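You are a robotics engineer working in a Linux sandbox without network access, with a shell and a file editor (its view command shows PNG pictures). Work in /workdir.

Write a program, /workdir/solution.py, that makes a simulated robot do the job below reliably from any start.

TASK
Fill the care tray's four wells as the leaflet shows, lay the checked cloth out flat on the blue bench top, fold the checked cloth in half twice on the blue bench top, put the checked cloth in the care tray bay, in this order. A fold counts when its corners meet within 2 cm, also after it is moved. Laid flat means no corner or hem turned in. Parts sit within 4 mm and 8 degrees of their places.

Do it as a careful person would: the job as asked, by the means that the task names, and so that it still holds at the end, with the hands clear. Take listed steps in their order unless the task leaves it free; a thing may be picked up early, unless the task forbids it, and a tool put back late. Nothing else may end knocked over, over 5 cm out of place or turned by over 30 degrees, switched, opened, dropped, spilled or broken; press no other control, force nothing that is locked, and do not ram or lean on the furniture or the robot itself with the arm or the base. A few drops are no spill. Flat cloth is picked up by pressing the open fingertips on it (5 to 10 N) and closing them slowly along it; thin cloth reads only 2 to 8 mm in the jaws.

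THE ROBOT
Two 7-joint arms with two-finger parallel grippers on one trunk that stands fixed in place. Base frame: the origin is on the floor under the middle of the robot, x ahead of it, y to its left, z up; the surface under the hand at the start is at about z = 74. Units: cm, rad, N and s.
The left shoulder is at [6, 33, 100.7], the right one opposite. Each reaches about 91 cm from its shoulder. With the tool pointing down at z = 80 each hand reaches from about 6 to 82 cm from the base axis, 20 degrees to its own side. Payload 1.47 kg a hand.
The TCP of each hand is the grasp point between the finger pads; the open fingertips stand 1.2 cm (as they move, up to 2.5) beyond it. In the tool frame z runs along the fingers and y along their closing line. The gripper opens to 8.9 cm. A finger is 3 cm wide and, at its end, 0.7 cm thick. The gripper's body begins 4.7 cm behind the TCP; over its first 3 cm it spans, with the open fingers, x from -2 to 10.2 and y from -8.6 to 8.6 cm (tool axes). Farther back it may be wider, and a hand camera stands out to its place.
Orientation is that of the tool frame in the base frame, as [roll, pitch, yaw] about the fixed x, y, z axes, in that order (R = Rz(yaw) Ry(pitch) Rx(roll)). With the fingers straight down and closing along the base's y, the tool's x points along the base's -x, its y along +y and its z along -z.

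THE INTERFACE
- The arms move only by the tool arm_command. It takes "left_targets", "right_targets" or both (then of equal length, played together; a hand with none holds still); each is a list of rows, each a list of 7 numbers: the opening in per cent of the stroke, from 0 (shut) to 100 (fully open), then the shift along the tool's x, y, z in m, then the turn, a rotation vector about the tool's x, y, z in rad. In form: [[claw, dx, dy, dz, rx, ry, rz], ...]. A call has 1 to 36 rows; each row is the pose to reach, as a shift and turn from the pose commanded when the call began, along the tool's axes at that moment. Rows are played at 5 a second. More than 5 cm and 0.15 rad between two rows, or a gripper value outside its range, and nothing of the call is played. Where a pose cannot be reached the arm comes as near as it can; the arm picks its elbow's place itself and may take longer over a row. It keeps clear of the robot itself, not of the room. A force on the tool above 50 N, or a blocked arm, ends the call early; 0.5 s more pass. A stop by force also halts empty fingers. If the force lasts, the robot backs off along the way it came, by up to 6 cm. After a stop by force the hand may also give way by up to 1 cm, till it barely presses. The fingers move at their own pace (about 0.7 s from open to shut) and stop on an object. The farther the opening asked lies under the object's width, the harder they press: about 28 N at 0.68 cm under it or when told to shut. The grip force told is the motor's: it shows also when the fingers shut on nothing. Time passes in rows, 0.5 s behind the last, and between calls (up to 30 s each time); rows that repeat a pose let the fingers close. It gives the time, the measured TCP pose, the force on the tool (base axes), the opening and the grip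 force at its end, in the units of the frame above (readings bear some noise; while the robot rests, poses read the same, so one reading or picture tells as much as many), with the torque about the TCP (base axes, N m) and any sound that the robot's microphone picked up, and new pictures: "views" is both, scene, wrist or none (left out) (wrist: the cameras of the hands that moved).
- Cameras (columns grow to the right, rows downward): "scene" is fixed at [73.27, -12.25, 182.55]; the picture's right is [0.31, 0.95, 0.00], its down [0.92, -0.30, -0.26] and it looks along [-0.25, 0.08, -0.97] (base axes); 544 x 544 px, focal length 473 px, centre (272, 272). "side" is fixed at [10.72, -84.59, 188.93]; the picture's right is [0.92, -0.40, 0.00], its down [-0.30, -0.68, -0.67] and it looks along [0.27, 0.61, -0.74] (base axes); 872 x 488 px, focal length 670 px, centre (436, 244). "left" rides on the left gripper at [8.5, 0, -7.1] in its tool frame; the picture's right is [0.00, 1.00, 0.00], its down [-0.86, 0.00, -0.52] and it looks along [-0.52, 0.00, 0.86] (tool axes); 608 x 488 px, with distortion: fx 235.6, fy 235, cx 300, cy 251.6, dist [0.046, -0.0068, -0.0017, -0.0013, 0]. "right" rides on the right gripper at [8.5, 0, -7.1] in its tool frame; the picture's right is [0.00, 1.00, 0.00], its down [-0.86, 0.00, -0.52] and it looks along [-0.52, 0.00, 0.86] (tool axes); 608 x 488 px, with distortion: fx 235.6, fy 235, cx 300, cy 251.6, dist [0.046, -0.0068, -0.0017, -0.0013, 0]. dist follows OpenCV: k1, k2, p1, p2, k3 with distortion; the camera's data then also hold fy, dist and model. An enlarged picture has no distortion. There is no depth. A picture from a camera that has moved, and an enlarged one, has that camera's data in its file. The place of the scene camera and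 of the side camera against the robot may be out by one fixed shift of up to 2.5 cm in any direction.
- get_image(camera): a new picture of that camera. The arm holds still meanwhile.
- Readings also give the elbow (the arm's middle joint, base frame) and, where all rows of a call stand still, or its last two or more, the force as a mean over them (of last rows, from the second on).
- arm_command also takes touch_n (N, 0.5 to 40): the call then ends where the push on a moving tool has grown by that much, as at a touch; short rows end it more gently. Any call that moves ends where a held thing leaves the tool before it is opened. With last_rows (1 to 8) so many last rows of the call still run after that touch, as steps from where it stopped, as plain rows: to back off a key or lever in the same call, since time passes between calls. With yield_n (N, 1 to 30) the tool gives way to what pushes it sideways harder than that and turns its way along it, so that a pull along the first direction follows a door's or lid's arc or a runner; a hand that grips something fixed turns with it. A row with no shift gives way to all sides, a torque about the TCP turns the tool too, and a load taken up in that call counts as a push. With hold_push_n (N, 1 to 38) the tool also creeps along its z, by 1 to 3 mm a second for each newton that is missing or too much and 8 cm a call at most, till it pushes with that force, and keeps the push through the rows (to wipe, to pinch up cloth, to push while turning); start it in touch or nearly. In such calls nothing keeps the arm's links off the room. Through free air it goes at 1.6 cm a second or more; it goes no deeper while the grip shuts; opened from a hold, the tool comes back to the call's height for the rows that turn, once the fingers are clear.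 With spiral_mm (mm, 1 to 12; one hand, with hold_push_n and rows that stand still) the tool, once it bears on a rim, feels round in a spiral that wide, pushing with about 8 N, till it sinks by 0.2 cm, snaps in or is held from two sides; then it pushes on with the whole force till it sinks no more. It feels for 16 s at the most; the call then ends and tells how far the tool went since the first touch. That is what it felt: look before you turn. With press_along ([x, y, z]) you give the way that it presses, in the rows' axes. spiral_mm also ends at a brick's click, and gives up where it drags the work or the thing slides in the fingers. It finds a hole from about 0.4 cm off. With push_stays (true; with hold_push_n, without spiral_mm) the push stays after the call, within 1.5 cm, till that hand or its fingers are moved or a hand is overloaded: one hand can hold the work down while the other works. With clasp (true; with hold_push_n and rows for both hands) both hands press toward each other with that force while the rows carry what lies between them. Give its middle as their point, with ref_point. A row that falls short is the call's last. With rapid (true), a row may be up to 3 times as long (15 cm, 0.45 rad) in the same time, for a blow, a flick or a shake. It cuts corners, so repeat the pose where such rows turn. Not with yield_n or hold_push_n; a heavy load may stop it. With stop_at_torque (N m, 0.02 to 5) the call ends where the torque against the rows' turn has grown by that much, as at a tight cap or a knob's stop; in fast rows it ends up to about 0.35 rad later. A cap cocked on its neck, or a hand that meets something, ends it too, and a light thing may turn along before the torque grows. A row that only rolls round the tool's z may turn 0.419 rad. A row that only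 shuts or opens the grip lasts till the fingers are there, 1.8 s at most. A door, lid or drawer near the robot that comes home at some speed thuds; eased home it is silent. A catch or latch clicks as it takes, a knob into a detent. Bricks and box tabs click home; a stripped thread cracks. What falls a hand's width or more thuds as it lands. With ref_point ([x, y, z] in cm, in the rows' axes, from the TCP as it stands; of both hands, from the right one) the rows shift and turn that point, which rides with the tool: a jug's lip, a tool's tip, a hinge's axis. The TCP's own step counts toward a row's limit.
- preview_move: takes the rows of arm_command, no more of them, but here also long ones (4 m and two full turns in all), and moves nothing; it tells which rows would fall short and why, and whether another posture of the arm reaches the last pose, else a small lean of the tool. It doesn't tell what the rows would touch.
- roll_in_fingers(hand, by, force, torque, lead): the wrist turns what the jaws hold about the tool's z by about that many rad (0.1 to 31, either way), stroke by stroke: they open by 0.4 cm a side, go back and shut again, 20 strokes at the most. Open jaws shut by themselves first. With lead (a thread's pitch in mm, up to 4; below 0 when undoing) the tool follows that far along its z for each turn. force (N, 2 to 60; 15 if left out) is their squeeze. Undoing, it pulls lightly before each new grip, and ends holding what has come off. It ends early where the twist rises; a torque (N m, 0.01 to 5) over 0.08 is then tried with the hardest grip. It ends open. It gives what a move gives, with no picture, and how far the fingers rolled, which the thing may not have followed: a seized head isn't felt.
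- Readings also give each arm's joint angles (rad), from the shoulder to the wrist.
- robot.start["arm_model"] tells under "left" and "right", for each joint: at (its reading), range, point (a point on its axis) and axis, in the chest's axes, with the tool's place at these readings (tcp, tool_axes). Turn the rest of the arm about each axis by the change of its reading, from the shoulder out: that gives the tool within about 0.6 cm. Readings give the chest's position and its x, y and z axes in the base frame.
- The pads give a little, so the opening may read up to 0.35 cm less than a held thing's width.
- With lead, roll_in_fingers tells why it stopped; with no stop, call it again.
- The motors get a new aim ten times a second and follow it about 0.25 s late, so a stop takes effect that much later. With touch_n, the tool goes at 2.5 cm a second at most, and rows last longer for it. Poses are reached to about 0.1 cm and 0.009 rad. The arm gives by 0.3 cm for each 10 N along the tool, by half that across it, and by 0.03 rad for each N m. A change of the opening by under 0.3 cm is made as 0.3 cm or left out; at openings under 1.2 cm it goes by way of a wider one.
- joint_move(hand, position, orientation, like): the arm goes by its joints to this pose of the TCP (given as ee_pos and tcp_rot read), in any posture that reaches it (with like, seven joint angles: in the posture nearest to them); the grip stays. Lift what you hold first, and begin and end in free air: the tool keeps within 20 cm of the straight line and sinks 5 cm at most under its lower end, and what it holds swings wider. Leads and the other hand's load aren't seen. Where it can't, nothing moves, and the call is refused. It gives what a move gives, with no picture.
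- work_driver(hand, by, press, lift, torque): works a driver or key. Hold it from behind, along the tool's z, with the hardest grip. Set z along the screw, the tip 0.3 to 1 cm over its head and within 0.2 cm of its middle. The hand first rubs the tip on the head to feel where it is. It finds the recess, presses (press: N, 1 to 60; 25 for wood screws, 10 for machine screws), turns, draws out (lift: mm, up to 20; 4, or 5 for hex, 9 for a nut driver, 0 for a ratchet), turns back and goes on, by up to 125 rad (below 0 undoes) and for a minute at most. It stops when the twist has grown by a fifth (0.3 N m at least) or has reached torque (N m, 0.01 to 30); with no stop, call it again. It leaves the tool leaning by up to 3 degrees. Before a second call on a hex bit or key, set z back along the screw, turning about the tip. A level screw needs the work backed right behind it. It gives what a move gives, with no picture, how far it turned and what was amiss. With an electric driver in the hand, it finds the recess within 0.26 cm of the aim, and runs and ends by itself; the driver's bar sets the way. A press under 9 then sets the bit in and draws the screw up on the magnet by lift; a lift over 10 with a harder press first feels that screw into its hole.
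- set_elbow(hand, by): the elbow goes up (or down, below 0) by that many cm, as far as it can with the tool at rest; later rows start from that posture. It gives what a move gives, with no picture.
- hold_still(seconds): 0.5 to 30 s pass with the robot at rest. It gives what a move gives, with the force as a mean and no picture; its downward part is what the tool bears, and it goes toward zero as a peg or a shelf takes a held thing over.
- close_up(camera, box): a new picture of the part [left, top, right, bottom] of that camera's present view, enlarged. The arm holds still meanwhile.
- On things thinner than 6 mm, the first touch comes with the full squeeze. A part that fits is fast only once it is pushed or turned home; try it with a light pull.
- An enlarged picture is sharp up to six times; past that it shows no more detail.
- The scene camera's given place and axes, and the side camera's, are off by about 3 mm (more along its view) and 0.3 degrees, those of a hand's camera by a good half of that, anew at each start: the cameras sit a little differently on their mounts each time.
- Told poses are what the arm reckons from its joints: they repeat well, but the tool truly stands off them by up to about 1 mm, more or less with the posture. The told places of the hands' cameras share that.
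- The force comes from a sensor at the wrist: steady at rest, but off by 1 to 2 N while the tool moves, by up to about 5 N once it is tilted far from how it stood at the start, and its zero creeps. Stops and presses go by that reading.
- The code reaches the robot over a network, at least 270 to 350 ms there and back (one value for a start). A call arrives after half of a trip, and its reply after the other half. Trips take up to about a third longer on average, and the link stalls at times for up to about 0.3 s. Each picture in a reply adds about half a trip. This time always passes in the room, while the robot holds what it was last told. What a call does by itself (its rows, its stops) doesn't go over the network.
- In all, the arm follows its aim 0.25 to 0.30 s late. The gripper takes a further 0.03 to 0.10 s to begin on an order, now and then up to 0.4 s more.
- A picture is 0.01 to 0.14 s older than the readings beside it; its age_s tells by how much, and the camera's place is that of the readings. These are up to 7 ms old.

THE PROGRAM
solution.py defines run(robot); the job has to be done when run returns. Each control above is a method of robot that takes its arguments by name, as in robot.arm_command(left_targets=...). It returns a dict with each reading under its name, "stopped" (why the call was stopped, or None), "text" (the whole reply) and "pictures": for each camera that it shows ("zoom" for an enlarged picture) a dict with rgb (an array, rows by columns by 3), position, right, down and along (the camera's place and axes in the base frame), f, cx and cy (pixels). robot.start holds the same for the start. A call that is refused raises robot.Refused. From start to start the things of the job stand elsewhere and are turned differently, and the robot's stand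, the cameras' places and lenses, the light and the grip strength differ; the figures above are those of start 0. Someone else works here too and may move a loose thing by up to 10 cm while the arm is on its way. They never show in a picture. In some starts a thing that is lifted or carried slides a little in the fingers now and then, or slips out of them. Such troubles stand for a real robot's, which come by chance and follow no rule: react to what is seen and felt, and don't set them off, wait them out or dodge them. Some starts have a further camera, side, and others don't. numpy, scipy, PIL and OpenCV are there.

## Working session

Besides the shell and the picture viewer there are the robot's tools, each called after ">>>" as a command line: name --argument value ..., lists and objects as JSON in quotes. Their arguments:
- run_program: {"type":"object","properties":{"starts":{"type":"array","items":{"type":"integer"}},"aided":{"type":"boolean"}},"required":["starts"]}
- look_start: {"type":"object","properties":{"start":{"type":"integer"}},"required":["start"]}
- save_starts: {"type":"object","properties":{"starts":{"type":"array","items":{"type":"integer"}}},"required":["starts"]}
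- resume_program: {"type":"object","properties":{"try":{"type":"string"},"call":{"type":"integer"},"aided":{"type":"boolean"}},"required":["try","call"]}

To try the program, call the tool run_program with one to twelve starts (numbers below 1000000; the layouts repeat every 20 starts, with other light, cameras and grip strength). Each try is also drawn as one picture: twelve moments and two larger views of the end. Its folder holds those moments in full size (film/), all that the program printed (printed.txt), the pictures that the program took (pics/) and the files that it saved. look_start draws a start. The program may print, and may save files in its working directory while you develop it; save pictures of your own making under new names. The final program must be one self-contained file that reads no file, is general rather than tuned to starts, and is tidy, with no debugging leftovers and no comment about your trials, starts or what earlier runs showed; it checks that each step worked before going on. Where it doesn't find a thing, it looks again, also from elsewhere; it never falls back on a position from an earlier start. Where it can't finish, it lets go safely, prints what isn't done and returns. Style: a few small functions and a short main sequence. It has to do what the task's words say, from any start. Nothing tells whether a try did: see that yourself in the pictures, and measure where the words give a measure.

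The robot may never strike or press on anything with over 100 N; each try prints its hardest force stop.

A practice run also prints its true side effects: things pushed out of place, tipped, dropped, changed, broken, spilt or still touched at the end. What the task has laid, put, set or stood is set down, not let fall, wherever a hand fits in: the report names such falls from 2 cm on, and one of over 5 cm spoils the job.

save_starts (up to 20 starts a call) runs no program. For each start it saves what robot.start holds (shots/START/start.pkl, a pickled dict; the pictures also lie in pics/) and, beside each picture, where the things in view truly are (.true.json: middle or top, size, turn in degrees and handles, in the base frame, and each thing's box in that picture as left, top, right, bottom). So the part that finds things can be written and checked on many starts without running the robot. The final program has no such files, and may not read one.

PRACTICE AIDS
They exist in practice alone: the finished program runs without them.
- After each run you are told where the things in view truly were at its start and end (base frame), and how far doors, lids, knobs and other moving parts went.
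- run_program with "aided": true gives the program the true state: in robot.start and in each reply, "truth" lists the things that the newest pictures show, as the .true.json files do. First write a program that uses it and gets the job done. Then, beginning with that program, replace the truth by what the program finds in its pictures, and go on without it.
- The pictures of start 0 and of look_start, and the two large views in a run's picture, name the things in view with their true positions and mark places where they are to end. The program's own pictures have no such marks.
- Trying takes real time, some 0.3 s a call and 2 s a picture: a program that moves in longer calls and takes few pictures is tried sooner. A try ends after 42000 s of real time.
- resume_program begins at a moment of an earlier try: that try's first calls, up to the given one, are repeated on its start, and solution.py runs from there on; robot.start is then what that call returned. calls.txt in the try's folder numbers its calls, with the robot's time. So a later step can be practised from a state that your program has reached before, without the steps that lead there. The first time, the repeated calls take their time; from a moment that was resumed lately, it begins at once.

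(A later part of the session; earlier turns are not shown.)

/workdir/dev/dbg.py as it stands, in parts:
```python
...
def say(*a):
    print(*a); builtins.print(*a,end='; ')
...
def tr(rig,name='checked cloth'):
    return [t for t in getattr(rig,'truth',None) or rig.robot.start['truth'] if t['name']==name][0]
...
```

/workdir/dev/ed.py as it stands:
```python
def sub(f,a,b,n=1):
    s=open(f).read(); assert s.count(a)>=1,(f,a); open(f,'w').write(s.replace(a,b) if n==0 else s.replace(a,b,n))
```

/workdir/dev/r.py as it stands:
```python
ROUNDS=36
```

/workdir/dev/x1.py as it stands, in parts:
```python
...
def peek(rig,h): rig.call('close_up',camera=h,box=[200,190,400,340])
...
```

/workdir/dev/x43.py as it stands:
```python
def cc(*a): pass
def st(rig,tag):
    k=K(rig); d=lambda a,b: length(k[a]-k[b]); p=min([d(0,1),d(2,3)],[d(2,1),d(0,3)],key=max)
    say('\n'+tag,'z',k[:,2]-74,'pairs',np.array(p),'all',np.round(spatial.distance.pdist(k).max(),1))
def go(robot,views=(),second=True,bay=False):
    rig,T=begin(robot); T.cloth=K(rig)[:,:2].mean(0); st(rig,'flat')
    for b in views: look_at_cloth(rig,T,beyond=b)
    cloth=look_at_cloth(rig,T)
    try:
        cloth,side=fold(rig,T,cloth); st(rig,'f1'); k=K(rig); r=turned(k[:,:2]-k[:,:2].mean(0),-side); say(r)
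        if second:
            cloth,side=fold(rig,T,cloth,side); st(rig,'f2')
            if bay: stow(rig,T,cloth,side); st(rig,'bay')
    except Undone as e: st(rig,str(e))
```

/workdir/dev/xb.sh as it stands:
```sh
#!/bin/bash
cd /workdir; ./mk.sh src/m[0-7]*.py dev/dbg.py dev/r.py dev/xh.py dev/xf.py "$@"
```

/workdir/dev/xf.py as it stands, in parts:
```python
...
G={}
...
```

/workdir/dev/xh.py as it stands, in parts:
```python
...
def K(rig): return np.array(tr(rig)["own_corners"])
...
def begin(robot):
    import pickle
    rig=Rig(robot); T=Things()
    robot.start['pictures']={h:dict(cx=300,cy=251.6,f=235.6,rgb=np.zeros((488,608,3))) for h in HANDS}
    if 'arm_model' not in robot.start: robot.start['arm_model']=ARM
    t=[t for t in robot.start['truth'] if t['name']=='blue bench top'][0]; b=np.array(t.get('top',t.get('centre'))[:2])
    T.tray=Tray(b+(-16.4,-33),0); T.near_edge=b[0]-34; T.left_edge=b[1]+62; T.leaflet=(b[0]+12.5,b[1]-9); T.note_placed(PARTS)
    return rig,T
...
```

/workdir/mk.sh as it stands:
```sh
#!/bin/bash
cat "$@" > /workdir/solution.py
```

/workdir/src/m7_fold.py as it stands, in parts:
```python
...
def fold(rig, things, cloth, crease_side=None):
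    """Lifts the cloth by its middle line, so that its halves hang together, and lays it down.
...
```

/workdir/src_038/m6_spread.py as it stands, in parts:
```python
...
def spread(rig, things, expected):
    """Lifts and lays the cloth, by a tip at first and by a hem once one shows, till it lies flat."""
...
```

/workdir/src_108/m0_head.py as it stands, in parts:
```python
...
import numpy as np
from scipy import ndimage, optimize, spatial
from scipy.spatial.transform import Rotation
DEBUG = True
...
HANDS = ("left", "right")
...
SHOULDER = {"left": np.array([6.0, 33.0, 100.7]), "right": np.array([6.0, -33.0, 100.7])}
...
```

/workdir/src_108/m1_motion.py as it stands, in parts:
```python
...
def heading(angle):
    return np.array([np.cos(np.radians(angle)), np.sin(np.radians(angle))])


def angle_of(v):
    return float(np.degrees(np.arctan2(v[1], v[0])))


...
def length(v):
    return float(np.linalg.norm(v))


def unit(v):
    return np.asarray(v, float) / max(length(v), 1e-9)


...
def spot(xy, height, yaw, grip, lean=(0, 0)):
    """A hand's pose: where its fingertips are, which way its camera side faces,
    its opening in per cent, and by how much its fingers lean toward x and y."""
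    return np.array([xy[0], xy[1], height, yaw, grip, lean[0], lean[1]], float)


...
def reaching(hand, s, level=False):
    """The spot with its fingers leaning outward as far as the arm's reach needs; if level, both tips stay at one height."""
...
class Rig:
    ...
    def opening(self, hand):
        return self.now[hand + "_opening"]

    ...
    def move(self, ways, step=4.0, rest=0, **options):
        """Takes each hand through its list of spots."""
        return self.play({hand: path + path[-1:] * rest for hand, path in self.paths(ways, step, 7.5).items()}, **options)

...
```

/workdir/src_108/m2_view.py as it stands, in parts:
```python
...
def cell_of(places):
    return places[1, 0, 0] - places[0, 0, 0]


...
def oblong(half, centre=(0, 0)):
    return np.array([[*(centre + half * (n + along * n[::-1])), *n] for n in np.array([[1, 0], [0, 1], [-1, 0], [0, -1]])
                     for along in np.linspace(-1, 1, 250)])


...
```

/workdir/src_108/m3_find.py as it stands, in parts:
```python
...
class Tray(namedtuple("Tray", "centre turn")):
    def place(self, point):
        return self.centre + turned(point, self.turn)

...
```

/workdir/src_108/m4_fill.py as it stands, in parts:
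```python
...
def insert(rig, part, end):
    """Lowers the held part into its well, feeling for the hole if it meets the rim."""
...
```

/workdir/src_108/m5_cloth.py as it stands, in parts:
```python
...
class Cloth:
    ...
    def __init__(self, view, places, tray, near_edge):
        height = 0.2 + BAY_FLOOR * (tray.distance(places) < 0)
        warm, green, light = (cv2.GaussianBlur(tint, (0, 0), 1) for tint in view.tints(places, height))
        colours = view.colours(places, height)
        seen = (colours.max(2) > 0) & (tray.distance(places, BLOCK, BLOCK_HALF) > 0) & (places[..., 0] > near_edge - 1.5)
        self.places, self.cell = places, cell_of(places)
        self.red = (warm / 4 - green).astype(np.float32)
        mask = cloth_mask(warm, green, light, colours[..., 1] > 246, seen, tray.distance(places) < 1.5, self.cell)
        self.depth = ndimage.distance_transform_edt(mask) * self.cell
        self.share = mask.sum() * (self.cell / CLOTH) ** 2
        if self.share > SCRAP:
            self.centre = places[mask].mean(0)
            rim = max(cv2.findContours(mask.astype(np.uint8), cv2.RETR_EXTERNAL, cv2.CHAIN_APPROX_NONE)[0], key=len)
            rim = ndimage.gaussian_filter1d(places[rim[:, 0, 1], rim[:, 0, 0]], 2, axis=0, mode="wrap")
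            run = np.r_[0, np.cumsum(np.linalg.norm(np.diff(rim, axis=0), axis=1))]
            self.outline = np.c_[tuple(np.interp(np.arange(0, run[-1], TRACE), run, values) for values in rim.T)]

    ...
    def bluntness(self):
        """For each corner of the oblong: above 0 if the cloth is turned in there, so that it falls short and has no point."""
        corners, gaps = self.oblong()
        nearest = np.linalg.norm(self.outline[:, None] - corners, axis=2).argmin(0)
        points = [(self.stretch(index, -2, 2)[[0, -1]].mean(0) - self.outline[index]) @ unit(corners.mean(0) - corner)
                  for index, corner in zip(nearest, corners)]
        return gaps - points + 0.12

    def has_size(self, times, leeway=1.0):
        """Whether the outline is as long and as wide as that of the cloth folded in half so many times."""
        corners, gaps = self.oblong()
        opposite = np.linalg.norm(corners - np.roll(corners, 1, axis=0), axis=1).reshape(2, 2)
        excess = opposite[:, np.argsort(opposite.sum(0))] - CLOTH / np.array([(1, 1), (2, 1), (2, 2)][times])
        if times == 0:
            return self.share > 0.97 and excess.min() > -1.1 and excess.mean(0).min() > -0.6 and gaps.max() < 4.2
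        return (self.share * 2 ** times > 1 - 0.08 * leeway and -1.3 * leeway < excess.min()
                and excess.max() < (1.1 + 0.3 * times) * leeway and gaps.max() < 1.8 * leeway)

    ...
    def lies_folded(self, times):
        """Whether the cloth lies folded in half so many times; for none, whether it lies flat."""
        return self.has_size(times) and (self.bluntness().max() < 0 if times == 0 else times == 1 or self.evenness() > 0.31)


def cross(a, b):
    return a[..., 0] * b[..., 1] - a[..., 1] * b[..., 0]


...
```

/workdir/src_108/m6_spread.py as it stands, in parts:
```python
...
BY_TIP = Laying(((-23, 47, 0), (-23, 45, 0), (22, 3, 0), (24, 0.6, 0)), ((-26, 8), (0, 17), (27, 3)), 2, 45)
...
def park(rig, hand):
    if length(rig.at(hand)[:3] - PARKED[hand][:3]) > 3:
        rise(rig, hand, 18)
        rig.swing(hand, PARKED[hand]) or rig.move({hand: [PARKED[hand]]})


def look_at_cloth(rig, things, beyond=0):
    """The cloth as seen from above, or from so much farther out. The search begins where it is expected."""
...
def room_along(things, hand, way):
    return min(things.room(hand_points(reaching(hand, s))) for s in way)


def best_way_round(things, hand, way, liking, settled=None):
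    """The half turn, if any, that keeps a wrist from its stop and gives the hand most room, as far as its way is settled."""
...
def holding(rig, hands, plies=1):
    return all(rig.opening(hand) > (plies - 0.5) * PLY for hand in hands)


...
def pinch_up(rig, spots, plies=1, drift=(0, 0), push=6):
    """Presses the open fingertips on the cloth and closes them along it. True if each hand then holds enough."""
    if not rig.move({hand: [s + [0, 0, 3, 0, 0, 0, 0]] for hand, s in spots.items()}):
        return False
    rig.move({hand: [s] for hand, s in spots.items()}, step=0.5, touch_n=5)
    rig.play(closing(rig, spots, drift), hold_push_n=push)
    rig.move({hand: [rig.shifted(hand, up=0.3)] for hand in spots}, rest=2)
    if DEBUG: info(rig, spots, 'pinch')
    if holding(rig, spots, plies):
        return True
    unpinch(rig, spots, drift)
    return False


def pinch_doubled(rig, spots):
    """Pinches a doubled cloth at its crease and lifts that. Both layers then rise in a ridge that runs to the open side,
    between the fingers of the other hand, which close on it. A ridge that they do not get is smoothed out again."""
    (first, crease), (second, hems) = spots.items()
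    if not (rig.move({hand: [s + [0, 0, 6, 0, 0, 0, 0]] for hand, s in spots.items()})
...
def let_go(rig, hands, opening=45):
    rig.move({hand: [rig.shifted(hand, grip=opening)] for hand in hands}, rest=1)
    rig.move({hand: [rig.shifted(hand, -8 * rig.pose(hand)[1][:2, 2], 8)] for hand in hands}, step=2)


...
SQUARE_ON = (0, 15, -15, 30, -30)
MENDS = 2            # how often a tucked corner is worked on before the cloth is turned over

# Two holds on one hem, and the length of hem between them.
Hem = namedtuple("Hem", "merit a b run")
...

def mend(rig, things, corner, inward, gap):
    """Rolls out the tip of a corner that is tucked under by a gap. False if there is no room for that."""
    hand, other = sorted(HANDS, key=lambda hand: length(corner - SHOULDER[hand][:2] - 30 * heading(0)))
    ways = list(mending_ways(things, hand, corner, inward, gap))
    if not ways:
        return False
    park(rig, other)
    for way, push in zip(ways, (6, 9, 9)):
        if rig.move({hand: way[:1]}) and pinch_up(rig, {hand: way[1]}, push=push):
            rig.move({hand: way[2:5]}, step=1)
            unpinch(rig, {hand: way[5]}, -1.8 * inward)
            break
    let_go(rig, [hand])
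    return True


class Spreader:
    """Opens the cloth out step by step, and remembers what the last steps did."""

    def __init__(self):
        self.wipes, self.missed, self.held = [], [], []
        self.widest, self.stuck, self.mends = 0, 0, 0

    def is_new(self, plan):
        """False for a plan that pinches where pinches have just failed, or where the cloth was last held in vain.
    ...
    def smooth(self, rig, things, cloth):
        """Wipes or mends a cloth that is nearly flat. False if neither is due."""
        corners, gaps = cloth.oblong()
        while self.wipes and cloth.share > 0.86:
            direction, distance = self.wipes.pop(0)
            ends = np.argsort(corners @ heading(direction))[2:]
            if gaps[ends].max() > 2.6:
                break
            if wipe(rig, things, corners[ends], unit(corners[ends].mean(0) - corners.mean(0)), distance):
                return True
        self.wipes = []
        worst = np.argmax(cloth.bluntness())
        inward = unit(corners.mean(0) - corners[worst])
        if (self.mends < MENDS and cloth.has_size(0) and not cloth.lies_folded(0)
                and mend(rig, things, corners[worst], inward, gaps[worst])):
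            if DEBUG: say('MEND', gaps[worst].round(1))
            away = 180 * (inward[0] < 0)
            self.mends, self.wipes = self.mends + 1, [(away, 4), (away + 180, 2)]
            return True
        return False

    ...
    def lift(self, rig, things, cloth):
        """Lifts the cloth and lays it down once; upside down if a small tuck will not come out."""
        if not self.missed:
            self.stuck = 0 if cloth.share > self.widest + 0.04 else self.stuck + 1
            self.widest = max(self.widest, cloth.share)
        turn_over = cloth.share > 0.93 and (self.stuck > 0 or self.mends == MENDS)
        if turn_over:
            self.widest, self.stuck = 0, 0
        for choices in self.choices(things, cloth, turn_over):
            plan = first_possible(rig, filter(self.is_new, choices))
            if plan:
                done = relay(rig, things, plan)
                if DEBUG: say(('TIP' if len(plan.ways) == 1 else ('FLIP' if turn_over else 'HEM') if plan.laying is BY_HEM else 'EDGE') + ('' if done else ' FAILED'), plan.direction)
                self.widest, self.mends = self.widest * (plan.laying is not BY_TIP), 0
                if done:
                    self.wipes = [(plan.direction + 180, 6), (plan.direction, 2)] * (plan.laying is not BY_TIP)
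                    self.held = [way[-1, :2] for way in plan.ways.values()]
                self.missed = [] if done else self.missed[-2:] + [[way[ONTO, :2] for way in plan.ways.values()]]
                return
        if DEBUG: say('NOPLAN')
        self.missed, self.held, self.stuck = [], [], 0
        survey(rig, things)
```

>>> resume_program --try "108_start162" --call 188 --aided true

```text
start 162: the program ran to its end; ended at 635 s after 72 calls; force stops 0; side effects: none; picture: runs/113_start162/film.png
truly, at the start (base frame, cm): flax oil bottle middle [59.7, -39.8, 78.9], turned 18.0 degrees; wax tin middle [56.9, 8.3, 75.7], turned 19.0 degrees; scouring salt jar middle [65.5, -24.8, 77.5], turned 177.0 degrees; pot brush middle [59.8, -3.4, 77.5], turned -91.0 degrees; checked cloth middle [58.6, 44.3, 75.7], its own corners [[53.2, 51.0, 74.1], [46.3, 44.6, 75.2], [68.2, 44.4, 74.1], [64.5, 54.7, 74.1]], 28% lying open; blue bench top top [63.0, 10.0, 74.0], turned -90.0 degrees; care tray bay top [43.5, -23.0, 74.6], turned -90.0 degrees; care tray middle [46.6, -23.0, 75.4], turned -90.0 degrees
truly, at the end (base frame, cm): flax oil bottle middle [57.5, -14.8, 80.3], turned 14.0 degrees; wax tin middle [57.5, -20.4, 77.1], turned -81.0 degrees; scouring salt jar middle [57.5, -25.8, 78.9], turned -121.0 degrees; pot brush middle [57.5, -31.2, 78.9], turned -150.0 degrees; checked cloth middle [43.7, -22.9, 75.0], its own corners [[51.8, -14.7, 74.8], [51.4, -15.1, 74.7], [51.5, -14.7, 75.0], [49.6, -16.3, 75.0]], 26% lying open; blue bench top top [63.0, 10.0, 74.0], turned -90.0 degrees; care tray bay top [43.5, -23.0, 74.6], turned -90.0 degrees; care tray middle [46.6, -23.0, 75.4], turned -90.0 degrees

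flat z [0.1, 0.1, 0.1, 1.7] pairs [33.5, 33.1] all 47.4; 2: 102% FOLD1 120; 20: 53% (2.5) 
f1 z [0.1, 0.2, 0.1, 0.1] pairs [0.6, 2.5] all 33.9; [[-0.2, 16.6], [-0.6, 16.1], [-0.4, -17.3], [1.3, -15.4]]; FOLD2 FAILED 195; 37: 51% (2.5) FOLD2 195; 58: 27% (2.6) 
f2 z [0.2, 0.1, 0.3, 0.4] pairs [1.2, 2.6] all 2.6; TOW 0.47; 72: 26% (2.7) FLAW 0.17; 
bay z [0.8, 0.7, 1.0, 1.0] pairs [0.6, 2.5] all 2.7;
```

```bash
cd /workdir && cat > dev/x45.py <<'E'
def uncurl_try(rig,things,corner,inward,lean=45,bite=1.2,low=0.6,up=8,back=6):
    hand, other = sorted(HANDS, key=lambda hand: length(corner - SHOULDER[hand][:2] - 30 * heading(0)))
    park(rig, other)
    way = np.array([spot(corner + inset * inward, height, angle_of(inward) + 90, grip, l * inward) for inset, height, grip, l in (
        (bite, 14, 35, 0), (bite, low, 35, 0), (bite, low, 0, 0), (bite + 1, 3.5, 0, lean / 3), (bite + back, up, 0, lean), (bite + 1, 4, 0, 30), (bite-0.4, 1.3, 0, 30), (bite-0.4, 1.3, 20, 30))])
    way[:, 3] += best_way_round(things, hand, way, 0)[0]
    def s(tag):
        k=K(rig); i=np.argmin(np.linalg.norm(k[:,:2]-corner,axis=1)); say('\n'+tag,hand,np.r_[(k[i,:2]-corner)@inward,cross(inward,k[i,:2]-corner),k[i,2]-74],round(rig.opening(hand),2))
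    s('before')
    say(rig.move({hand: way[:2]})); rig.move({hand: way[2:3]}, rest=3); peek(rig,hand); s('shut')
    say(rig.move({hand: way[3:5]}, step=1.5, rest=2)); peek(rig,hand); s('bent')
    say(rig.move({hand: way[5:7]}, step=1.5)); s('down')
    let_go(rig,[hand],20); peek(rig,hand); s('free')
def trial(robot,rest=False,**kw):
    rig,T=begin(robot); T.cloth=K(rig)[:,:2].mean(0); st(rig,'flat')
    cloth=look_at_cloth(rig,T); c=cloth.oblong()[0]; k=K(rig); q=k[np.argmax(k[:,2])]
    corner=c[np.argmin(np.linalg.norm(c-q[:2],axis=1))]
    uncurl_try(rig,T,corner,unit(c.mean(0)-corner),**kw)
    cloth=look_at_cloth(rig,T); st(rig,'after'); say(cloth.lies_folded(0),cloth.bluntness())
E
echo "def run(robot): trial(robot)" > dev/x46.py; dev/xb.sh dev/x43.py dev/x45.py dev/x46.py
```

```text
(no output)
```

>>> resume_program --try "108_start162" --call 188 --aided true

```text
start 162: the program ran to its end; ended at 487 s after 19 calls; force stops 0; side effects: none; picture: runs/114_start162/film.png
truly, at the start (base frame, cm): flax oil bottle middle [59.7, -39.8, 78.9], turned 18.0 degrees; wax tin middle [56.9, 8.3, 75.7], turned 19.0 degrees; scouring salt jar middle [65.5, -24.8, 77.5], turned 177.0 degrees; pot brush middle [59.8, -3.4, 77.5], turned -91.0 degrees; checked cloth middle [58.6, 44.3, 75.7], its own corners [[53.2, 51.0, 74.1], [46.3, 44.6, 75.2], [68.2, 44.4, 74.1], [64.5, 54.7, 74.1]], 28% lying open; blue bench top top [63.0, 10.0, 74.0], turned -90.0 degrees; care tray bay top [43.5, -23.0, 74.6], turned -90.0 degrees; care tray middle [46.6, -23.0, 75.4], turned -90.0 degrees
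truly, at the end (base frame, cm): flax oil bottle middle [57.5, -14.8, 80.3], turned 14.0 degrees; wax tin middle [57.5, -20.4, 77.1], turned -81.0 degrees; scouring salt jar middle [57.5, -25.8, 78.9], turned -121.0 degrees; pot brush middle [57.5, -31.2, 78.9], turned -150.0 degrees; checked cloth middle [51.0, 8.3, 74.1], its own corners [[34.8, -8.9, 74.1], [68.2, -7.9, 74.1], [67.2, 25.5, 74.1], [33.9, 24.5, 75.4]], 100% lying open; blue bench top top [63.0, 10.0, 74.0], turned -90.0 degrees; care tray bay top [43.5, -23.0, 74.6], turned -90.0 degrees; care tray middle [46.6, -23.0, 75.4], turned -90.0 degrees

flat z [0.1, 0.1, 0.1, 1.7] pairs [33.5, 33.1] all 47.4; 2: 102% 
before left [1.1, -0.0, 1.7] 4.0; True; 
shut left [1.1, -0.1, 1.0] 0.15; True; 
bent left [6.9, -0.2, 8.3] 0.15; True; 
down left [0.6, -0.2, 1.7] 0.15; 
free left [0.4, -0.1, 1.4] 1.75; 19: 102% 
after z [0.1, 0.1, 0.1, 1.4] pairs [33.4, 33.3] all 47.3; True [-1.0, -1.1, -0.7, -0.9];
```

>>> resume_program --try "107_start158" --call 359 --aided true

```text
start 158: the program ran to its end; ended at 986 s after 19 calls; force stops 0; side effects: none; picture: runs/115_start158/film.png
truly, at the start (base frame, cm): flax oil bottle middle [55.9, -57.5, 78.9], turned 161.0 degrees; wax tin middle [53.2, -23.1, 75.7], turned 21.0 degrees; scouring salt jar middle [59.1, -49.4, 77.5], turned -178.0 degrees; pot brush middle [61.5, -9.0, 77.5], turned -175.0 degrees; checked cloth middle [41.6, 27.5, 75.8], its own corners [[38.5, 32.4, 74.1], [30.9, 29.7, 75.2], [48.1, 27.5, 74.9], [52.6, 33.6, 74.1]], 25% lying open; blue bench top top [53.0, -10.0, 74.0], turned -90.0 degrees; care tray bay top [33.6, -43.0, 74.6], turned -90.0 degrees; care tray middle [36.6, -43.0, 75.4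], turned -90.0 degrees; leaflet middle [75.7, -46.7, 87.3], turned -90.0 degrees
truly, at the end (base frame, cm): flax oil bottle middle [47.4, -34.8, 80.3], turned 155.0 degrees; wax tin middle [47.4, -40.2, 77.1], turned -21.0 degrees; scouring salt jar middle [47.5, -46.0, 78.9], turned 179.0 degrees; pot brush middle [47.4, -51.4, 78.9], turned -172.0 degrees; checked cloth middle [45.7, 4.1, 74.2], its own corners [[62.5, 21.1, 74.3], [62.4, -12.5, 74.3], [29.0, -13.0, 74.1], [29.0, 20.3, 75.2]], 99% lying open; blue bench top top [53.0, -10.0, 74.0], turned -90.0 degrees; care tray bay top [33.5, -43.0, 74.6], turned -90.0 degrees

flat z [0.3, 0.3, 0.1, 1.7] pairs [33.4, 33.3] all 47.8; 2: 102% 
before left [1.0, -0.6, 1.7] 3.99; True; 
shut left [1.2, -0.5, 1.6] 0.15; False; 
bent left [4.8, -0.6, 7.2] 0.11; False; 
down left [2.7, -0.6, 5.7] 0.11; 
free left [0.4, -0.3, 1.2] 1.71; 19: 102% 
after z [0.3, 0.3, 0.1, 1.2] pairs [33.4, 33.5] all 47.8; True [-1.1, -0.9, -0.8, -1.1];
```

```bash
cd /workdir && cat mont.py; ls runs/114_start162/pics/*zoom.png runs/115_start158/pics/*zoom.png; grep -h "SHORT\|STOP" runs/115_start158/log.txt | cut -c1-250
```

```text
import sys,glob
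from PIL import Image,ImageDraw
import os
def mont(files,out,cols=3,w=520):
    ims=[Image.open(f).convert('RGB') for f in files]
    ims=[im.resize((w,int(im.height*w/im.width)),Image.LANCZOS) for im in ims]
    rows=[ims[i:i+cols] for i in range(0,len(ims),cols)]
    H=sum(max(i.height for i in r) for r in rows)
    W=Image.new('RGB',(w*min(cols,len(ims)),H)); y=0;k=0
    for r in rows:
        for j,im in enumerate(r):
            W.paste(im,(j*w,y)); ImageDraw.Draw(W).text((j*w+3,y+3),'/'.join(files[k].split('/')[-2:]),fill=(255,255,0)); k+=1
        y+=max(i.height for i in r)
    W.save(out)
if __name__=='__main__':
    cols=int(sys.argv[1]); w=int(sys.argv[2])
    mont(sys.argv[3:],'/workdir/view/a.png',cols,w)
runs/114_start162/pics/227_zoom.png
runs/114_start162/pics/229_zoom.png
runs/114_start162/pics/234_zoom.png
runs/114_start162/pics/236_zoom.png
runs/114_start162/pics/240_zoom.png
runs/114_start162/pics/247_zoom.png
runs/115_start158/pics/412_zoom.png
runs/115_start158/pics/414_zoom.png
runs/115_start158/pics/419_zoom.png
runs/115_start158/pics/421_zoom.png
runs/115_start158/pics/425_zoom.png
runs/115_start158/pics/431_zoom.png
```

```bash
cd /workdir && python3 mont.py 3 440 runs/114_start162/pics/{234,236,240}_zoom.png runs/115_start158/pics/{419,421,425}_zoom.png
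```

```text
(no output)
```

View /workdir/view/a.png

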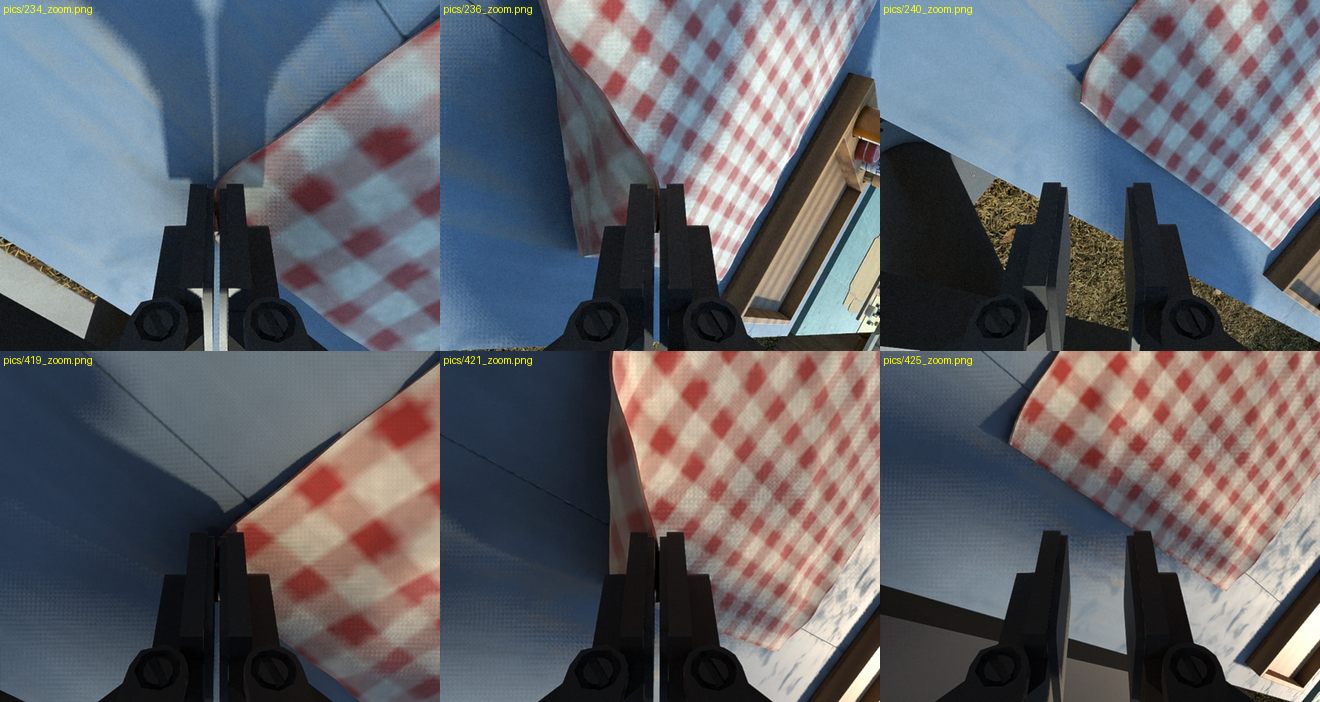

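```bash
cd /workdir && python3 - <<'E'
import sys; sys.path.insert(0,'dev')
from ed import sub
sub('dev/x45.py',"(bite + 1, 4, 0, 30), (bite-0.4, 1.3, 0, 30), (bite-0.4, 1.3, 20, 30))","(bite + 4, 7, 0, lean), (bite+2, 5.5, 0, lean), (bite+2, 5.5, 20, lean))")
E
echo "def run(robot): trial(robot,lean=0,up=8,back=11)" > dev/x46.py; dev/xb.sh dev/x43.py dev/x45.py dev/x46.py
```

```text
(no output)
```

>>> resume_program --try "108_start162" --call 188 --aided true

```text
start 162: the program ran to its end; ended at 486 s after 19 calls; force stops 0; side effects: none; picture: runs/116_start162/film.png
truly, at the start (base frame, cm): flax oil bottle middle [59.7, -39.8, 78.9], turned 18.0 degrees; wax tin middle [56.9, 8.3, 75.7], turned 19.0 degrees; scouring salt jar middle [65.5, -24.8, 77.5], turned 177.0 degrees; pot brush middle [59.8, -3.4, 77.5], turned -91.0 degrees; checked cloth middle [58.6, 44.3, 75.7], its own corners [[53.2, 51.0, 74.1], [46.3, 44.6, 75.2], [68.2, 44.4, 74.1], [64.5, 54.7, 74.1]], 28% lying open; blue bench top top [63.0, 10.0, 74.0], turned -90.0 degrees; care tray bay top [43.5, -23.0, 74.6], turned -90.0 degrees; care tray middle [46.6, -23.0, 75.4], turned -90.0 degrees
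truly, at the end (base frame, cm): flax oil bottle middle [57.5, -14.8, 80.3], turned 14.0 degrees; wax tin middle [57.5, -20.4, 77.1], turned -81.0 degrees; scouring salt jar middle [57.5, -25.8, 78.9], turned -121.0 degrees; pot brush middle [57.5, -31.2, 78.9], turned -150.0 degrees; checked cloth middle [51.0, 8.3, 74.1], its own corners [[34.8, -8.9, 74.1], [68.2, -7.9, 74.1], [67.2, 25.5, 74.1], [34.1, 24.3, 75.4]], 100% lying open; blue bench top top [63.0, 10.0, 74.0], turned -90.0 degrees; care tray bay top [43.5, -23.0, 74.6], turned -90.0 degrees; care tray middle [46.6, -23.0, 75.4], turned -90.0 degrees

flat z [0.1, 0.1, 0.1, 1.7] pairs [33.5, 33.1] all 47.4; 2: 102% 
before left [1.1, -0.0, 1.7] 4.0; True; 
shut left [1.1, -0.1, 1.0] 0.15; True; 
bent left [12.2, -0.2, 8.5] 0.15; True; 
down left [3.1, -0.3, 5.9] 0.15; 
free left [0.7, -0.2, 1.4] 1.75; 19: 102% 
after z [0.1, 0.1, 0.1, 1.4] pairs [33.4, 33.2] all 47.3; True [-0.8, -1.1, -0.7, -0.9];
```

```bash
cd /workdir && cat > dev/x46.py <<'E'
def run(robot):
    trial(robot,lean=0,up=8,back=11); rig,T=G['rig'],G['T']; cloth=G['cloth']
    try:
        cloth,side=fold(rig,T,cloth); st(rig,'f1')
        cloth,side=fold(rig,T,cloth,side); st(rig,'f2')
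    except Undone as e: st(rig,str(e))
E
echo "    G.update(rig=rig,T=T,cloth=cloth)" >> dev/x45.py; dev/xb.sh dev/x43.py dev/x45.py dev/x46.py
```

```text
(no output)
```

>>> resume_program --try "108_start162" --call 188 --aided true

```text
start 162: the program ran to its end; ended at 589 s after 58 calls; force stops 0; side effects: none; picture: runs/117_start162/film.png
truly, at the start (base frame, cm): flax oil bottle middle [59.7, -39.8, 78.9], turned 18.0 degrees; wax tin middle [56.9, 8.3, 75.7], turned 19.0 degrees; scouring salt jar middle [65.5, -24.8, 77.5], turned 177.0 degrees; pot brush middle [59.8, -3.4, 77.5], turned -91.0 degrees; checked cloth middle [58.6, 44.3, 75.7], its own corners [[53.2, 51.0, 74.1], [46.3, 44.6, 75.2], [68.2, 44.4, 74.1], [64.5, 54.7, 74.1]], 28% lying open; blue bench top top [63.0, 10.0, 74.0], turned -90.0 degrees; care tray bay top [43.5, -23.0, 74.6], turned -90.0 degrees; care tray middle [46.6, -23.0, 75.4], turned -90.0 degrees
truly, at the end (base frame, cm): flax oil bottle middle [57.5, -14.8, 80.3], turned 14.0 degrees; wax tin middle [57.5, -20.4, 77.1], turned -81.0 degrees; scouring salt jar middle [57.5, -25.8, 78.9], turned -121.0 degrees; pot brush middle [57.5, -31.2, 78.9], turned -150.0 degrees; checked cloth middle [48.4, 14.2, 74.5], its own corners [[57.5, 7.6, 74.1], [55.9, 7.4, 74.1], [57.0, 6.7, 74.6], [57.3, 7.4, 74.2]], 26% lying open; blue bench top top [63.0, 10.0, 74.0], turned -90.0 degrees; care tray bay top [43.5, -23.0, 74.6], turned -90.0 degrees

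flat z [0.1, 0.1, 0.1, 1.7] pairs [33.5, 33.1] all 47.4; 2: 102% 
before left [1.1, -0.0, 1.7] 4.0; True; 
shut left [1.1, -0.1, 1.0] 0.15; True; 
bent left [12.2, -0.2, 8.4] 0.15; True; 
down left [3.1, -0.2, 5.9] 0.15; 
free left [0.7, -0.2, 1.4] 1.75; 19: 102% 
after z [0.1, 0.1, 0.1, 1.4] pairs [33.4, 33.2] all 47.3; True [-0.8, -1.0, -0.7, -1.0]; FOLD1 120; 37: 53% (0.9) 
f1 z [0.1, 0.1, 0.3, 0.1] pairs [0.9, 0.5] all 34.0; FOLD2 195; 58: 27% (1.6) 
f2 z [0.1, 0.1, 0.6, 0.2] pairs [1.4, 0.3] all 1.6;
```

>>> resume_program --try "107_start158" --call 359 --aided true

```text
start 158: the program ran to its end; ended at 1096 s after 58 calls; force stops 0; side effects: none; picture: runs/118_start158/film.png
truly, at the start (base frame, cm): flax oil bottle middle [55.9, -57.5, 78.9], turned 161.0 degrees; wax tin middle [53.2, -23.1, 75.7], turned 21.0 degrees; scouring salt jar middle [59.1, -49.4, 77.5], turned -178.0 degrees; pot brush middle [61.5, -9.0, 77.5], turned -175.0 degrees; checked cloth middle [41.6, 27.5, 75.8], its own corners [[38.5, 32.4, 74.1], [30.9, 29.7, 75.2], [48.1, 27.5, 74.9], [52.6, 33.6, 74.1]], 25% lying open; blue bench top top [53.0, -10.0, 74.0], turned -90.0 degrees; care tray bay top [33.6, -43.0, 74.6], turned -90.0 degrees; care tray middle [36.6, -43.0, 75.4], turned -90.0 degrees; leaflet middle [75.7, -46.7, 87.3], turned -90.0 degrees
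truly, at the end (base frame, cm): flax oil bottle middle [47.4, -34.8, 80.3], turned 155.0 degrees; wax tin middle [47.4, -40.2, 77.1], turned -21.0 degrees; scouring salt jar middle [47.5, -46.0, 78.9], turned 179.0 degrees; pot brush middle [47.4, -51.4, 78.9], turned -172.0 degrees; checked cloth middle [46.8, 3.6, 74.5], its own corners [[50.4, 13.8, 74.1], [51.9, 12.6, 74.7], [55.2, 12.2, 74.7], [50.8, 13.5, 75.2]], 28% lying open; blue bench top top [53.0, -10.0, 74.0], turned -90.0 degrees; care tray bay top [33.5, -43.0, 74.6], turned -90.0 degrees

flat z [0.3, 0.3, 0.1, 1.7] pairs [33.4, 33.3] all 47.8; 2: 102% 
before left [1.0, -0.6, 1.7] 3.99; True; 
shut left [1.2, -0.5, 1.6] 0.15; True; 
bent left [12.2, -0.4, 9.0] 0.15; True; 
down left [3.2, -0.5, 6.5] 0.15; 
free left [0.4, -0.4, 1.2] 1.75; 19: 102% 
after z [0.3, 0.3, 0.1, 1.2] pairs [33.4, 33.5] all 47.8; True [-1.0, -0.8, -0.9, -1.1]; FOLD1 240; 37: 52% (0.6) 
f1 z [0.5, 0.6, 0.4, 0.1] pairs [0.6, 0.8] all 34.2; FOLD2 195; 58: 28% (3.3) 
the cloth is not folded z [0.1, 0.7, 0.7, 1.2] pairs [3.3, 1.2] all 5.1;
```

```bash
cd /workdir && python3 - <<'E'
import sys; sys.path.insert(0,'dev')
from ed import sub
f='src/m5_cloth.py'
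sub(f,"self.places, self.cell = places, cell_of(places)","self.places, self.cell, self.eye = places, cell_of(places), view.eye")
sub(f,'''    def has_size(self, times''','''    def farthest(self, direction):
        """The point of the outline that lies farthest in a direction."""
        return special.softmax(10 * self.outline @ direction) @ self.outline

    def corner_heights(self, other):
        """How high the tip stands at each corner of the oblong, by how far it shifts in another picture."""
        moved = (self.eye - other.eye)[:2]
        shifts = np.array([(other.farthest(outward) - self.farthest(outward)) @ unit(moved)
                           for outward in map(unit, self.oblong()[0] - self.centre)])
        return (shifts - np.sort(shifts)[1]) * self.eye[2] / max(length(moved), 5)

    def has_size(self, times''')
sub('src/m0_head.py',"ndimage, optimize, spatial","ndimage, optimize, spatial, special")
f='src/m6_spread.py'
sub(f,'''def mend(rig, things, corner, inward, gap):
    """Rolls out the tip of a corner that is tucked under by a gap. False if there is no room for that."""
    hand, other = sorted(HANDS, key=lambda hand: length(corner - SHOULDER[hand][:2] - 30 * heading(0)))
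''','''def handiest(xy):
    """The hands, first the one that works better at a place."""
    return sorted(HANDS, key=lambda hand: length(xy - SHOULDER[hand][:2] - 30 * heading(0)))


def mend(rig, things, corner, inward, gap):
    """Rolls out the tip of a corner that is tucked under by a gap. False if there is no room for that."""
    hand, other = handiest(corner)
''')
sub(f,'''class Spreader:''','''def uncurl(rig, things, corner, inward):
    """Takes the tip of a corner that curls up and bends it the other way, so that it will not turn in under a fold.
    False if there is no room for that."""
    hand, other = handiest(corner)
    way = np.array([spot(corner + inset * inward, height, angle_of(inward) + 90, grip) for inset, height, grip in UNCURLING])
    way[:, 3] += best_way_round(things, hand, way, 0)[0]
    if room_along(things, hand, way) < 0.3 or length(reaching(hand, way[1])[5:]) > 18:
        return False
    park(rig, other)
    if rig.move({hand: way[:3]}, rest=3) and holding(rig, [hand]):
        if DEBUG: say('UNCURL')
        rig.move({hand: way[3:]}, step=1.5)
    let_go(rig, [hand], 20)
    return True


class Spreader:''')
sub(f,'''MENDS = 2 ''','''MENDS = 2 ''')
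sub(f,'''# Two holds on one hem''','''# The fingertips' course with a curled tip: how far in from the corner, how high, and their opening.
UNCURLING = ((1.1, 14, 35), (1.1, 0.6, 35), (1.1, 0.6, 0), (2.2, 3.5, 0), (12, 8, 0), (12.5, 8, 0), (5, 7, 0), (2, 4, 0), (1, 2, 0))

# Two holds on one hem''')
sub(f,'''        self.widest, self.stuck, self.mends = 0, 0, 0
''','''        self.widest, self.stuck, self.mends, self.uncurled = 0, 0, 0, False
''')
sub(f,'''"""Wipes or mends a cloth that is nearly flat. False if neither is due."""''','''"""Wipes, mends or uncurls a cloth that is nearly flat. False if nothing of this is due."""''')
sub(f,'''            return True
        return False

    def choices''','''            return True
        if self.uncurled or not cloth.lies_folded(0):
            return False
        self.uncurled = True
        heights = cloth.corner_heights(look_at_cloth(rig, things, beyond=-14))
        if DEBUG: tips(rig, corners, heights)
        return any([uncurl(rig, things, corner, unit(cloth.centre - corner)) for corner in corners[heights > 0.9]])

    def choices''')
sub(f,"self.widest, self.mends = self.widest * (plan.laying is not BY_TIP), 0","self.widest, self.mends, self.uncurled = self.widest * (plan.laying is not BY_TIP), 0, False")
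E
cat >> dev/dbg.py <<'E'
def tips(rig,corners,heights):
    if 'truth' not in rig.robot.start: return
    k=np.array(tr(rig)['own_corners']); o=[np.argmin(np.linalg.norm(corners-q[:2],axis=1)) for q in k]
    say('TIPS',heights[o].round(1).tolist(),(k[:,2]-74).round(1).tolist())
E
cat > dev/x46.py <<'E'
def run(robot):
    rig,T=begin(robot); T.cloth=K(rig)[:,:2].mean(0); k0=K(rig)
    cloth=spread(rig,T); st(rig,'flat'); say(K(rig)-k0)
    cloth,side=fold(rig,T,cloth); st(rig,'f1')
E
dev/xb.sh dev/x43.py dev/x46.py
```

```text
(no output)
```

>>> resume_program --try "108_start162" --call 188 --aided true

```text
start 162: the program ran to its end; ended at 534 s after 35 calls; force stops 0; side effects: none; picture: runs/119_start162/film.png
truly, at the start (base frame, cm): flax oil bottle middle [59.7, -39.8, 78.9], turned 18.0 degrees; wax tin middle [56.9, 8.3, 75.7], turned 19.0 degrees; scouring salt jar middle [65.5, -24.8, 77.5], turned 177.0 degrees; pot brush middle [59.8, -3.4, 77.5], turned -91.0 degrees; checked cloth middle [58.6, 44.3, 75.7], its own corners [[53.2, 51.0, 74.1], [46.3, 44.6, 75.2], [68.2, 44.4, 74.1], [64.5, 54.7, 74.1]], 28% lying open; blue bench top top [63.0, 10.0, 74.0], turned -90.0 degrees; care tray bay top [43.5, -23.0, 74.6], turned -90.0 degrees; care tray middle [46.6, -23.0, 75.4], turned -90.0 degrees
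truly, at the end (base frame, cm): flax oil bottle middle [57.5, -14.8, 80.3], turned 14.0 degrees; wax tin middle [57.5, -20.4, 77.1], turned -81.0 degrees; scouring salt jar middle [57.5, -25.8, 78.9], turned -121.0 degrees; pot brush middle [57.5, -31.2, 78.9], turned -150.0 degrees; checked cloth middle [51.9, 17.3, 74.3], its own corners [[41.0, 2.3, 74.1], [41.4, 2.1, 74.2], [70.5, 18.9, 74.1], [68.3, 19.6, 74.1]], 51% lying open; blue bench top top [63.0, 10.0, 74.0], turned -90.0 degrees; care tray bay top [43.5, -23.0, 74.6], turned -90.0 degrees
2: 102% 4: 102% TIPS [0.2, -0.5, 0.0, 1.2] [0.1, 0.1, 0.1, 1.7]; UNCURL; 16: 102% 
flat z [0.1, 0.1, 0.1, 1.4] pairs [33.3, 32.8] all 47.2; [[-0.1, 0.0, 0.0], [-0.3, 0.5, 0.0], [-0.9, 0.5, 0.0], [-0.6, 0.5, -0.3]]; FOLD1 120; 35: 53% (2.3) 
f1 z [0.1, 0.2, 0.1, 0.1] pairs [0.5, 2.3] all 33.8;
```

>>> resume_program --try "104_start149" --call 379 --aided true

```text
start 149: the program ran to its end; ended at 1009 s after 35 calls; force stops 0; side effects: none; picture: runs/120_start149/film.png
truly, at the start (base frame, cm): flax oil bottle middle [70.5, -28.9, 78.9], turned -106.0 degrees; wax tin middle [72.2, -10.5, 75.7], turned -6.0 degrees; scouring salt jar middle [61.4, -11.1, 77.5], turned -177.0 degrees; pot brush middle [69.2, -43.8, 77.5], turned 105.0 degrees; checked cloth middle [55.7, 36.2, 75.7], its own corners [[48.5, 40.3, 74.1], [44.8, 31.4, 75.0], [59.8, 41.4, 77.7], [57.6, 47.1, 74.1]], 23% lying open; blue bench top top [68.0, 5.0, 74.0], turned -90.0 degrees; care tray bay top [48.5, -28.0, 74.6], turned -90.0 degrees; care tray middle [51.6, -28.0, 75.4], turned -90.0 degrees
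truly, at the end (base frame, cm): flax oil bottle middle [62.2, -19.8, 80.3], turned -38.0 degrees; wax tin middle [62.1, -25.2, 77.1], turned 138.0 degrees; scouring salt jar middle [62.1, -31.1, 78.9], turned 42.0 degrees; pot brush middle [62.0, -36.2, 78.9], turned 104.0 degrees; checked cloth middle [57.0, 10.9, 74.2], its own corners [[75.6, 12.7, 74.1], [46.4, -4.2, 74.1], [46.2, -4.6, 74.3], [74.3, 12.7, 76.1]], 52% lying open; blue bench top top [68.0, 5.0, 74.0], turned -90.0 degrees; care tray bay top [48.2, -28.0, 74.6], turned -90.0 degrees
2: 102% 4: 102% TIPS [0.0, -0.2, 0.0, 1.7] [0.2, 0.1, 0.1, 2.0]; UNCURL; 16: 102% 
flat z [0.2, 0.1, 0.1, 1.9] pairs [33.5, 33.0] all 47.6; [[0.1, 0.1, 0.0], [0.1, 0.1, 0.0], [0.0, 0.1, 0.0], [0.5, 0.3, -0.1]]; FOLD1 120; 35: 52% (1.3) 
f1 z [0.1, 0.1, 0.3, 2.1] pairs [0.5, 2.4] all 34.1;
```

```bash
cd /workdir && cat > dev/x46.py <<'E'
UNCURLING = ((1.1, 14, 35), (1.1, 0.5, 35), (1.1, 0.5, 0), (2.5, 3.5, 0), (10, 10, 0), (18, 7, 0), (19, 1.5, 0), (19, 1.5, 0), (18, 7, 0), (10, 10, 0), (4, 6.5, 0))
def run(robot):
    rig,T=begin(robot); T.cloth=K(rig)[:,:2].mean(0); k0=K(rig)
    cloth=look_at_cloth(rig,T); Spreader().smooth(rig,T,cloth); cloth=look_at_cloth(rig,T); st(rig,'flat'); k=K(rig); say('short',47.5-length(k0[3,:2]-k0[1,:2]),47.5-length(k[3,:2]-k[1,:2]),cloth.lies_folded(0))
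    cloth,side=fold(rig,T,cloth); st(rig,'f1')
E
dev/xb.sh dev/x43.py dev/x46.py
```

```text
(no output)
```

>>> resume_program --try "108_start162" --call 188 --aided true

```text
start 162: the program ran to its end; ended at 534 s after 34 calls; force stops 0; side effects: none; picture: runs/121_start162/film.png
truly, at the start (base frame, cm): flax oil bottle middle [59.7, -39.8, 78.9], turned 18.0 degrees; wax tin middle [56.9, 8.3, 75.7], turned 19.0 degrees; scouring salt jar middle [65.5, -24.8, 77.5], turned 177.0 degrees; pot brush middle [59.8, -3.4, 77.5], turned -91.0 degrees; checked cloth middle [58.6, 44.3, 75.7], its own corners [[53.2, 51.0, 74.1], [46.3, 44.6, 75.2], [68.2, 44.4, 74.1], [64.5, 54.7, 74.1]], 28% lying open; blue bench top top [63.0, 10.0, 74.0], turned -90.0 degrees; care tray bay top [43.5, -23.0, 74.6], turned -90.0 degrees; care tray middle [46.6, -23.0, 75.4], turned -90.0 degrees
truly, at the end (base frame, cm): flax oil bottle middle [57.5, -14.8, 80.3], turned 14.0 degrees; wax tin middle [57.5, -20.4, 77.1], turned -81.0 degrees; scouring salt jar middle [57.5, -25.8, 78.9], turned -121.0 degrees; pot brush middle [57.5, -31.2, 78.9], turned -150.0 degrees; checked cloth middle [52.0, 17.4, 74.2], its own corners [[41.3, 2.2, 74.1], [41.7, 2.1, 74.2], [70.6, 19.1, 74.3], [70.4, 19.2, 74.1]], 52% lying open; blue bench top top [63.0, 10.0, 74.0], turned -90.0 degrees; care tray bay top [43.5, -23.0, 74.6], turned -90.0 degrees
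2: 102% 4: 102% TIPS [0.3, -0.5, 0.0, 1.1] [0.1, 0.1, 0.1, 1.7]; UNCURL; 16: 102% 
flat z [0.1, 0.1, 0.1, 0.5] pairs [33.3, 33.3] all 47.2; short 0.8172408698885931 0.29142027131085513 True; FOLD1 120; 34: 53% (0.4) 
f1 z [0.1, 0.2, 0.3, 0.1] pairs [0.4, 0.3] all 33.8;
```

>>> resume_program --try "104_start149" --call 379 --aided true

```text
start 149: the program ran to its end; ended at 1005 s after 34 calls; force stops 0; side effects: none; picture: runs/122_start149/film.png
truly, at the start (base frame, cm): flax oil bottle middle [70.5, -28.9, 78.9], turned -106.0 degrees; wax tin middle [72.2, -10.5, 75.7], turned -6.0 degrees; scouring salt jar middle [61.4, -11.1, 77.5], turned -177.0 degrees; pot brush middle [69.2, -43.8, 77.5], turned 105.0 degrees; checked cloth middle [55.7, 36.2, 75.7], its own corners [[48.5, 40.3, 74.1], [44.8, 31.4, 75.0], [59.8, 41.4, 77.7], [57.6, 47.1, 74.1]], 23% lying open; blue bench top top [68.0, 5.0, 74.0], turned -90.0 degrees; care tray bay top [48.5, -28.0, 74.6], turned -90.0 degrees; care tray middle [51.6, -28.0, 75.4], turned -90.0 degrees
truly, at the end (base frame, cm): flax oil bottle middle [62.2, -19.8, 80.3], turned -38.0 degrees; wax tin middle [62.1, -25.2, 77.1], turned 138.0 degrees; scouring salt jar middle [62.1, -31.1, 78.9], turned 42.0 degrees; pot brush middle [62.0, -36.2, 78.9], turned 104.0 degrees; checked cloth middle [57.0, 10.9, 74.2], its own corners [[75.6, 12.7, 74.1], [46.4, -4.2, 74.1], [46.2, -4.6, 74.3], [74.6, 12.5, 76.1]], 52% lying open; blue bench top top [68.0, 5.0, 74.0], turned -90.0 degrees; care tray bay top [48.2, -28.0, 74.6], turned -90.0 degrees
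2: 102% 4: 102% TIPS [0.0, -0.0, 0.0, 1.5] [0.2, 0.1, 0.1, 2.0]; UNCURL; 16: 102% 
flat z [0.2, 0.1, 0.1, 1.7] pairs [33.6, 33.1] all 47.7; short 1.3339951912665526 0.6278334189681445 True; FOLD1 120; 34: 52% (1.0) 
f1 z [0.1, 0.1, 0.3, 2.1] pairs [0.5, 2.2] all 34.1;
```

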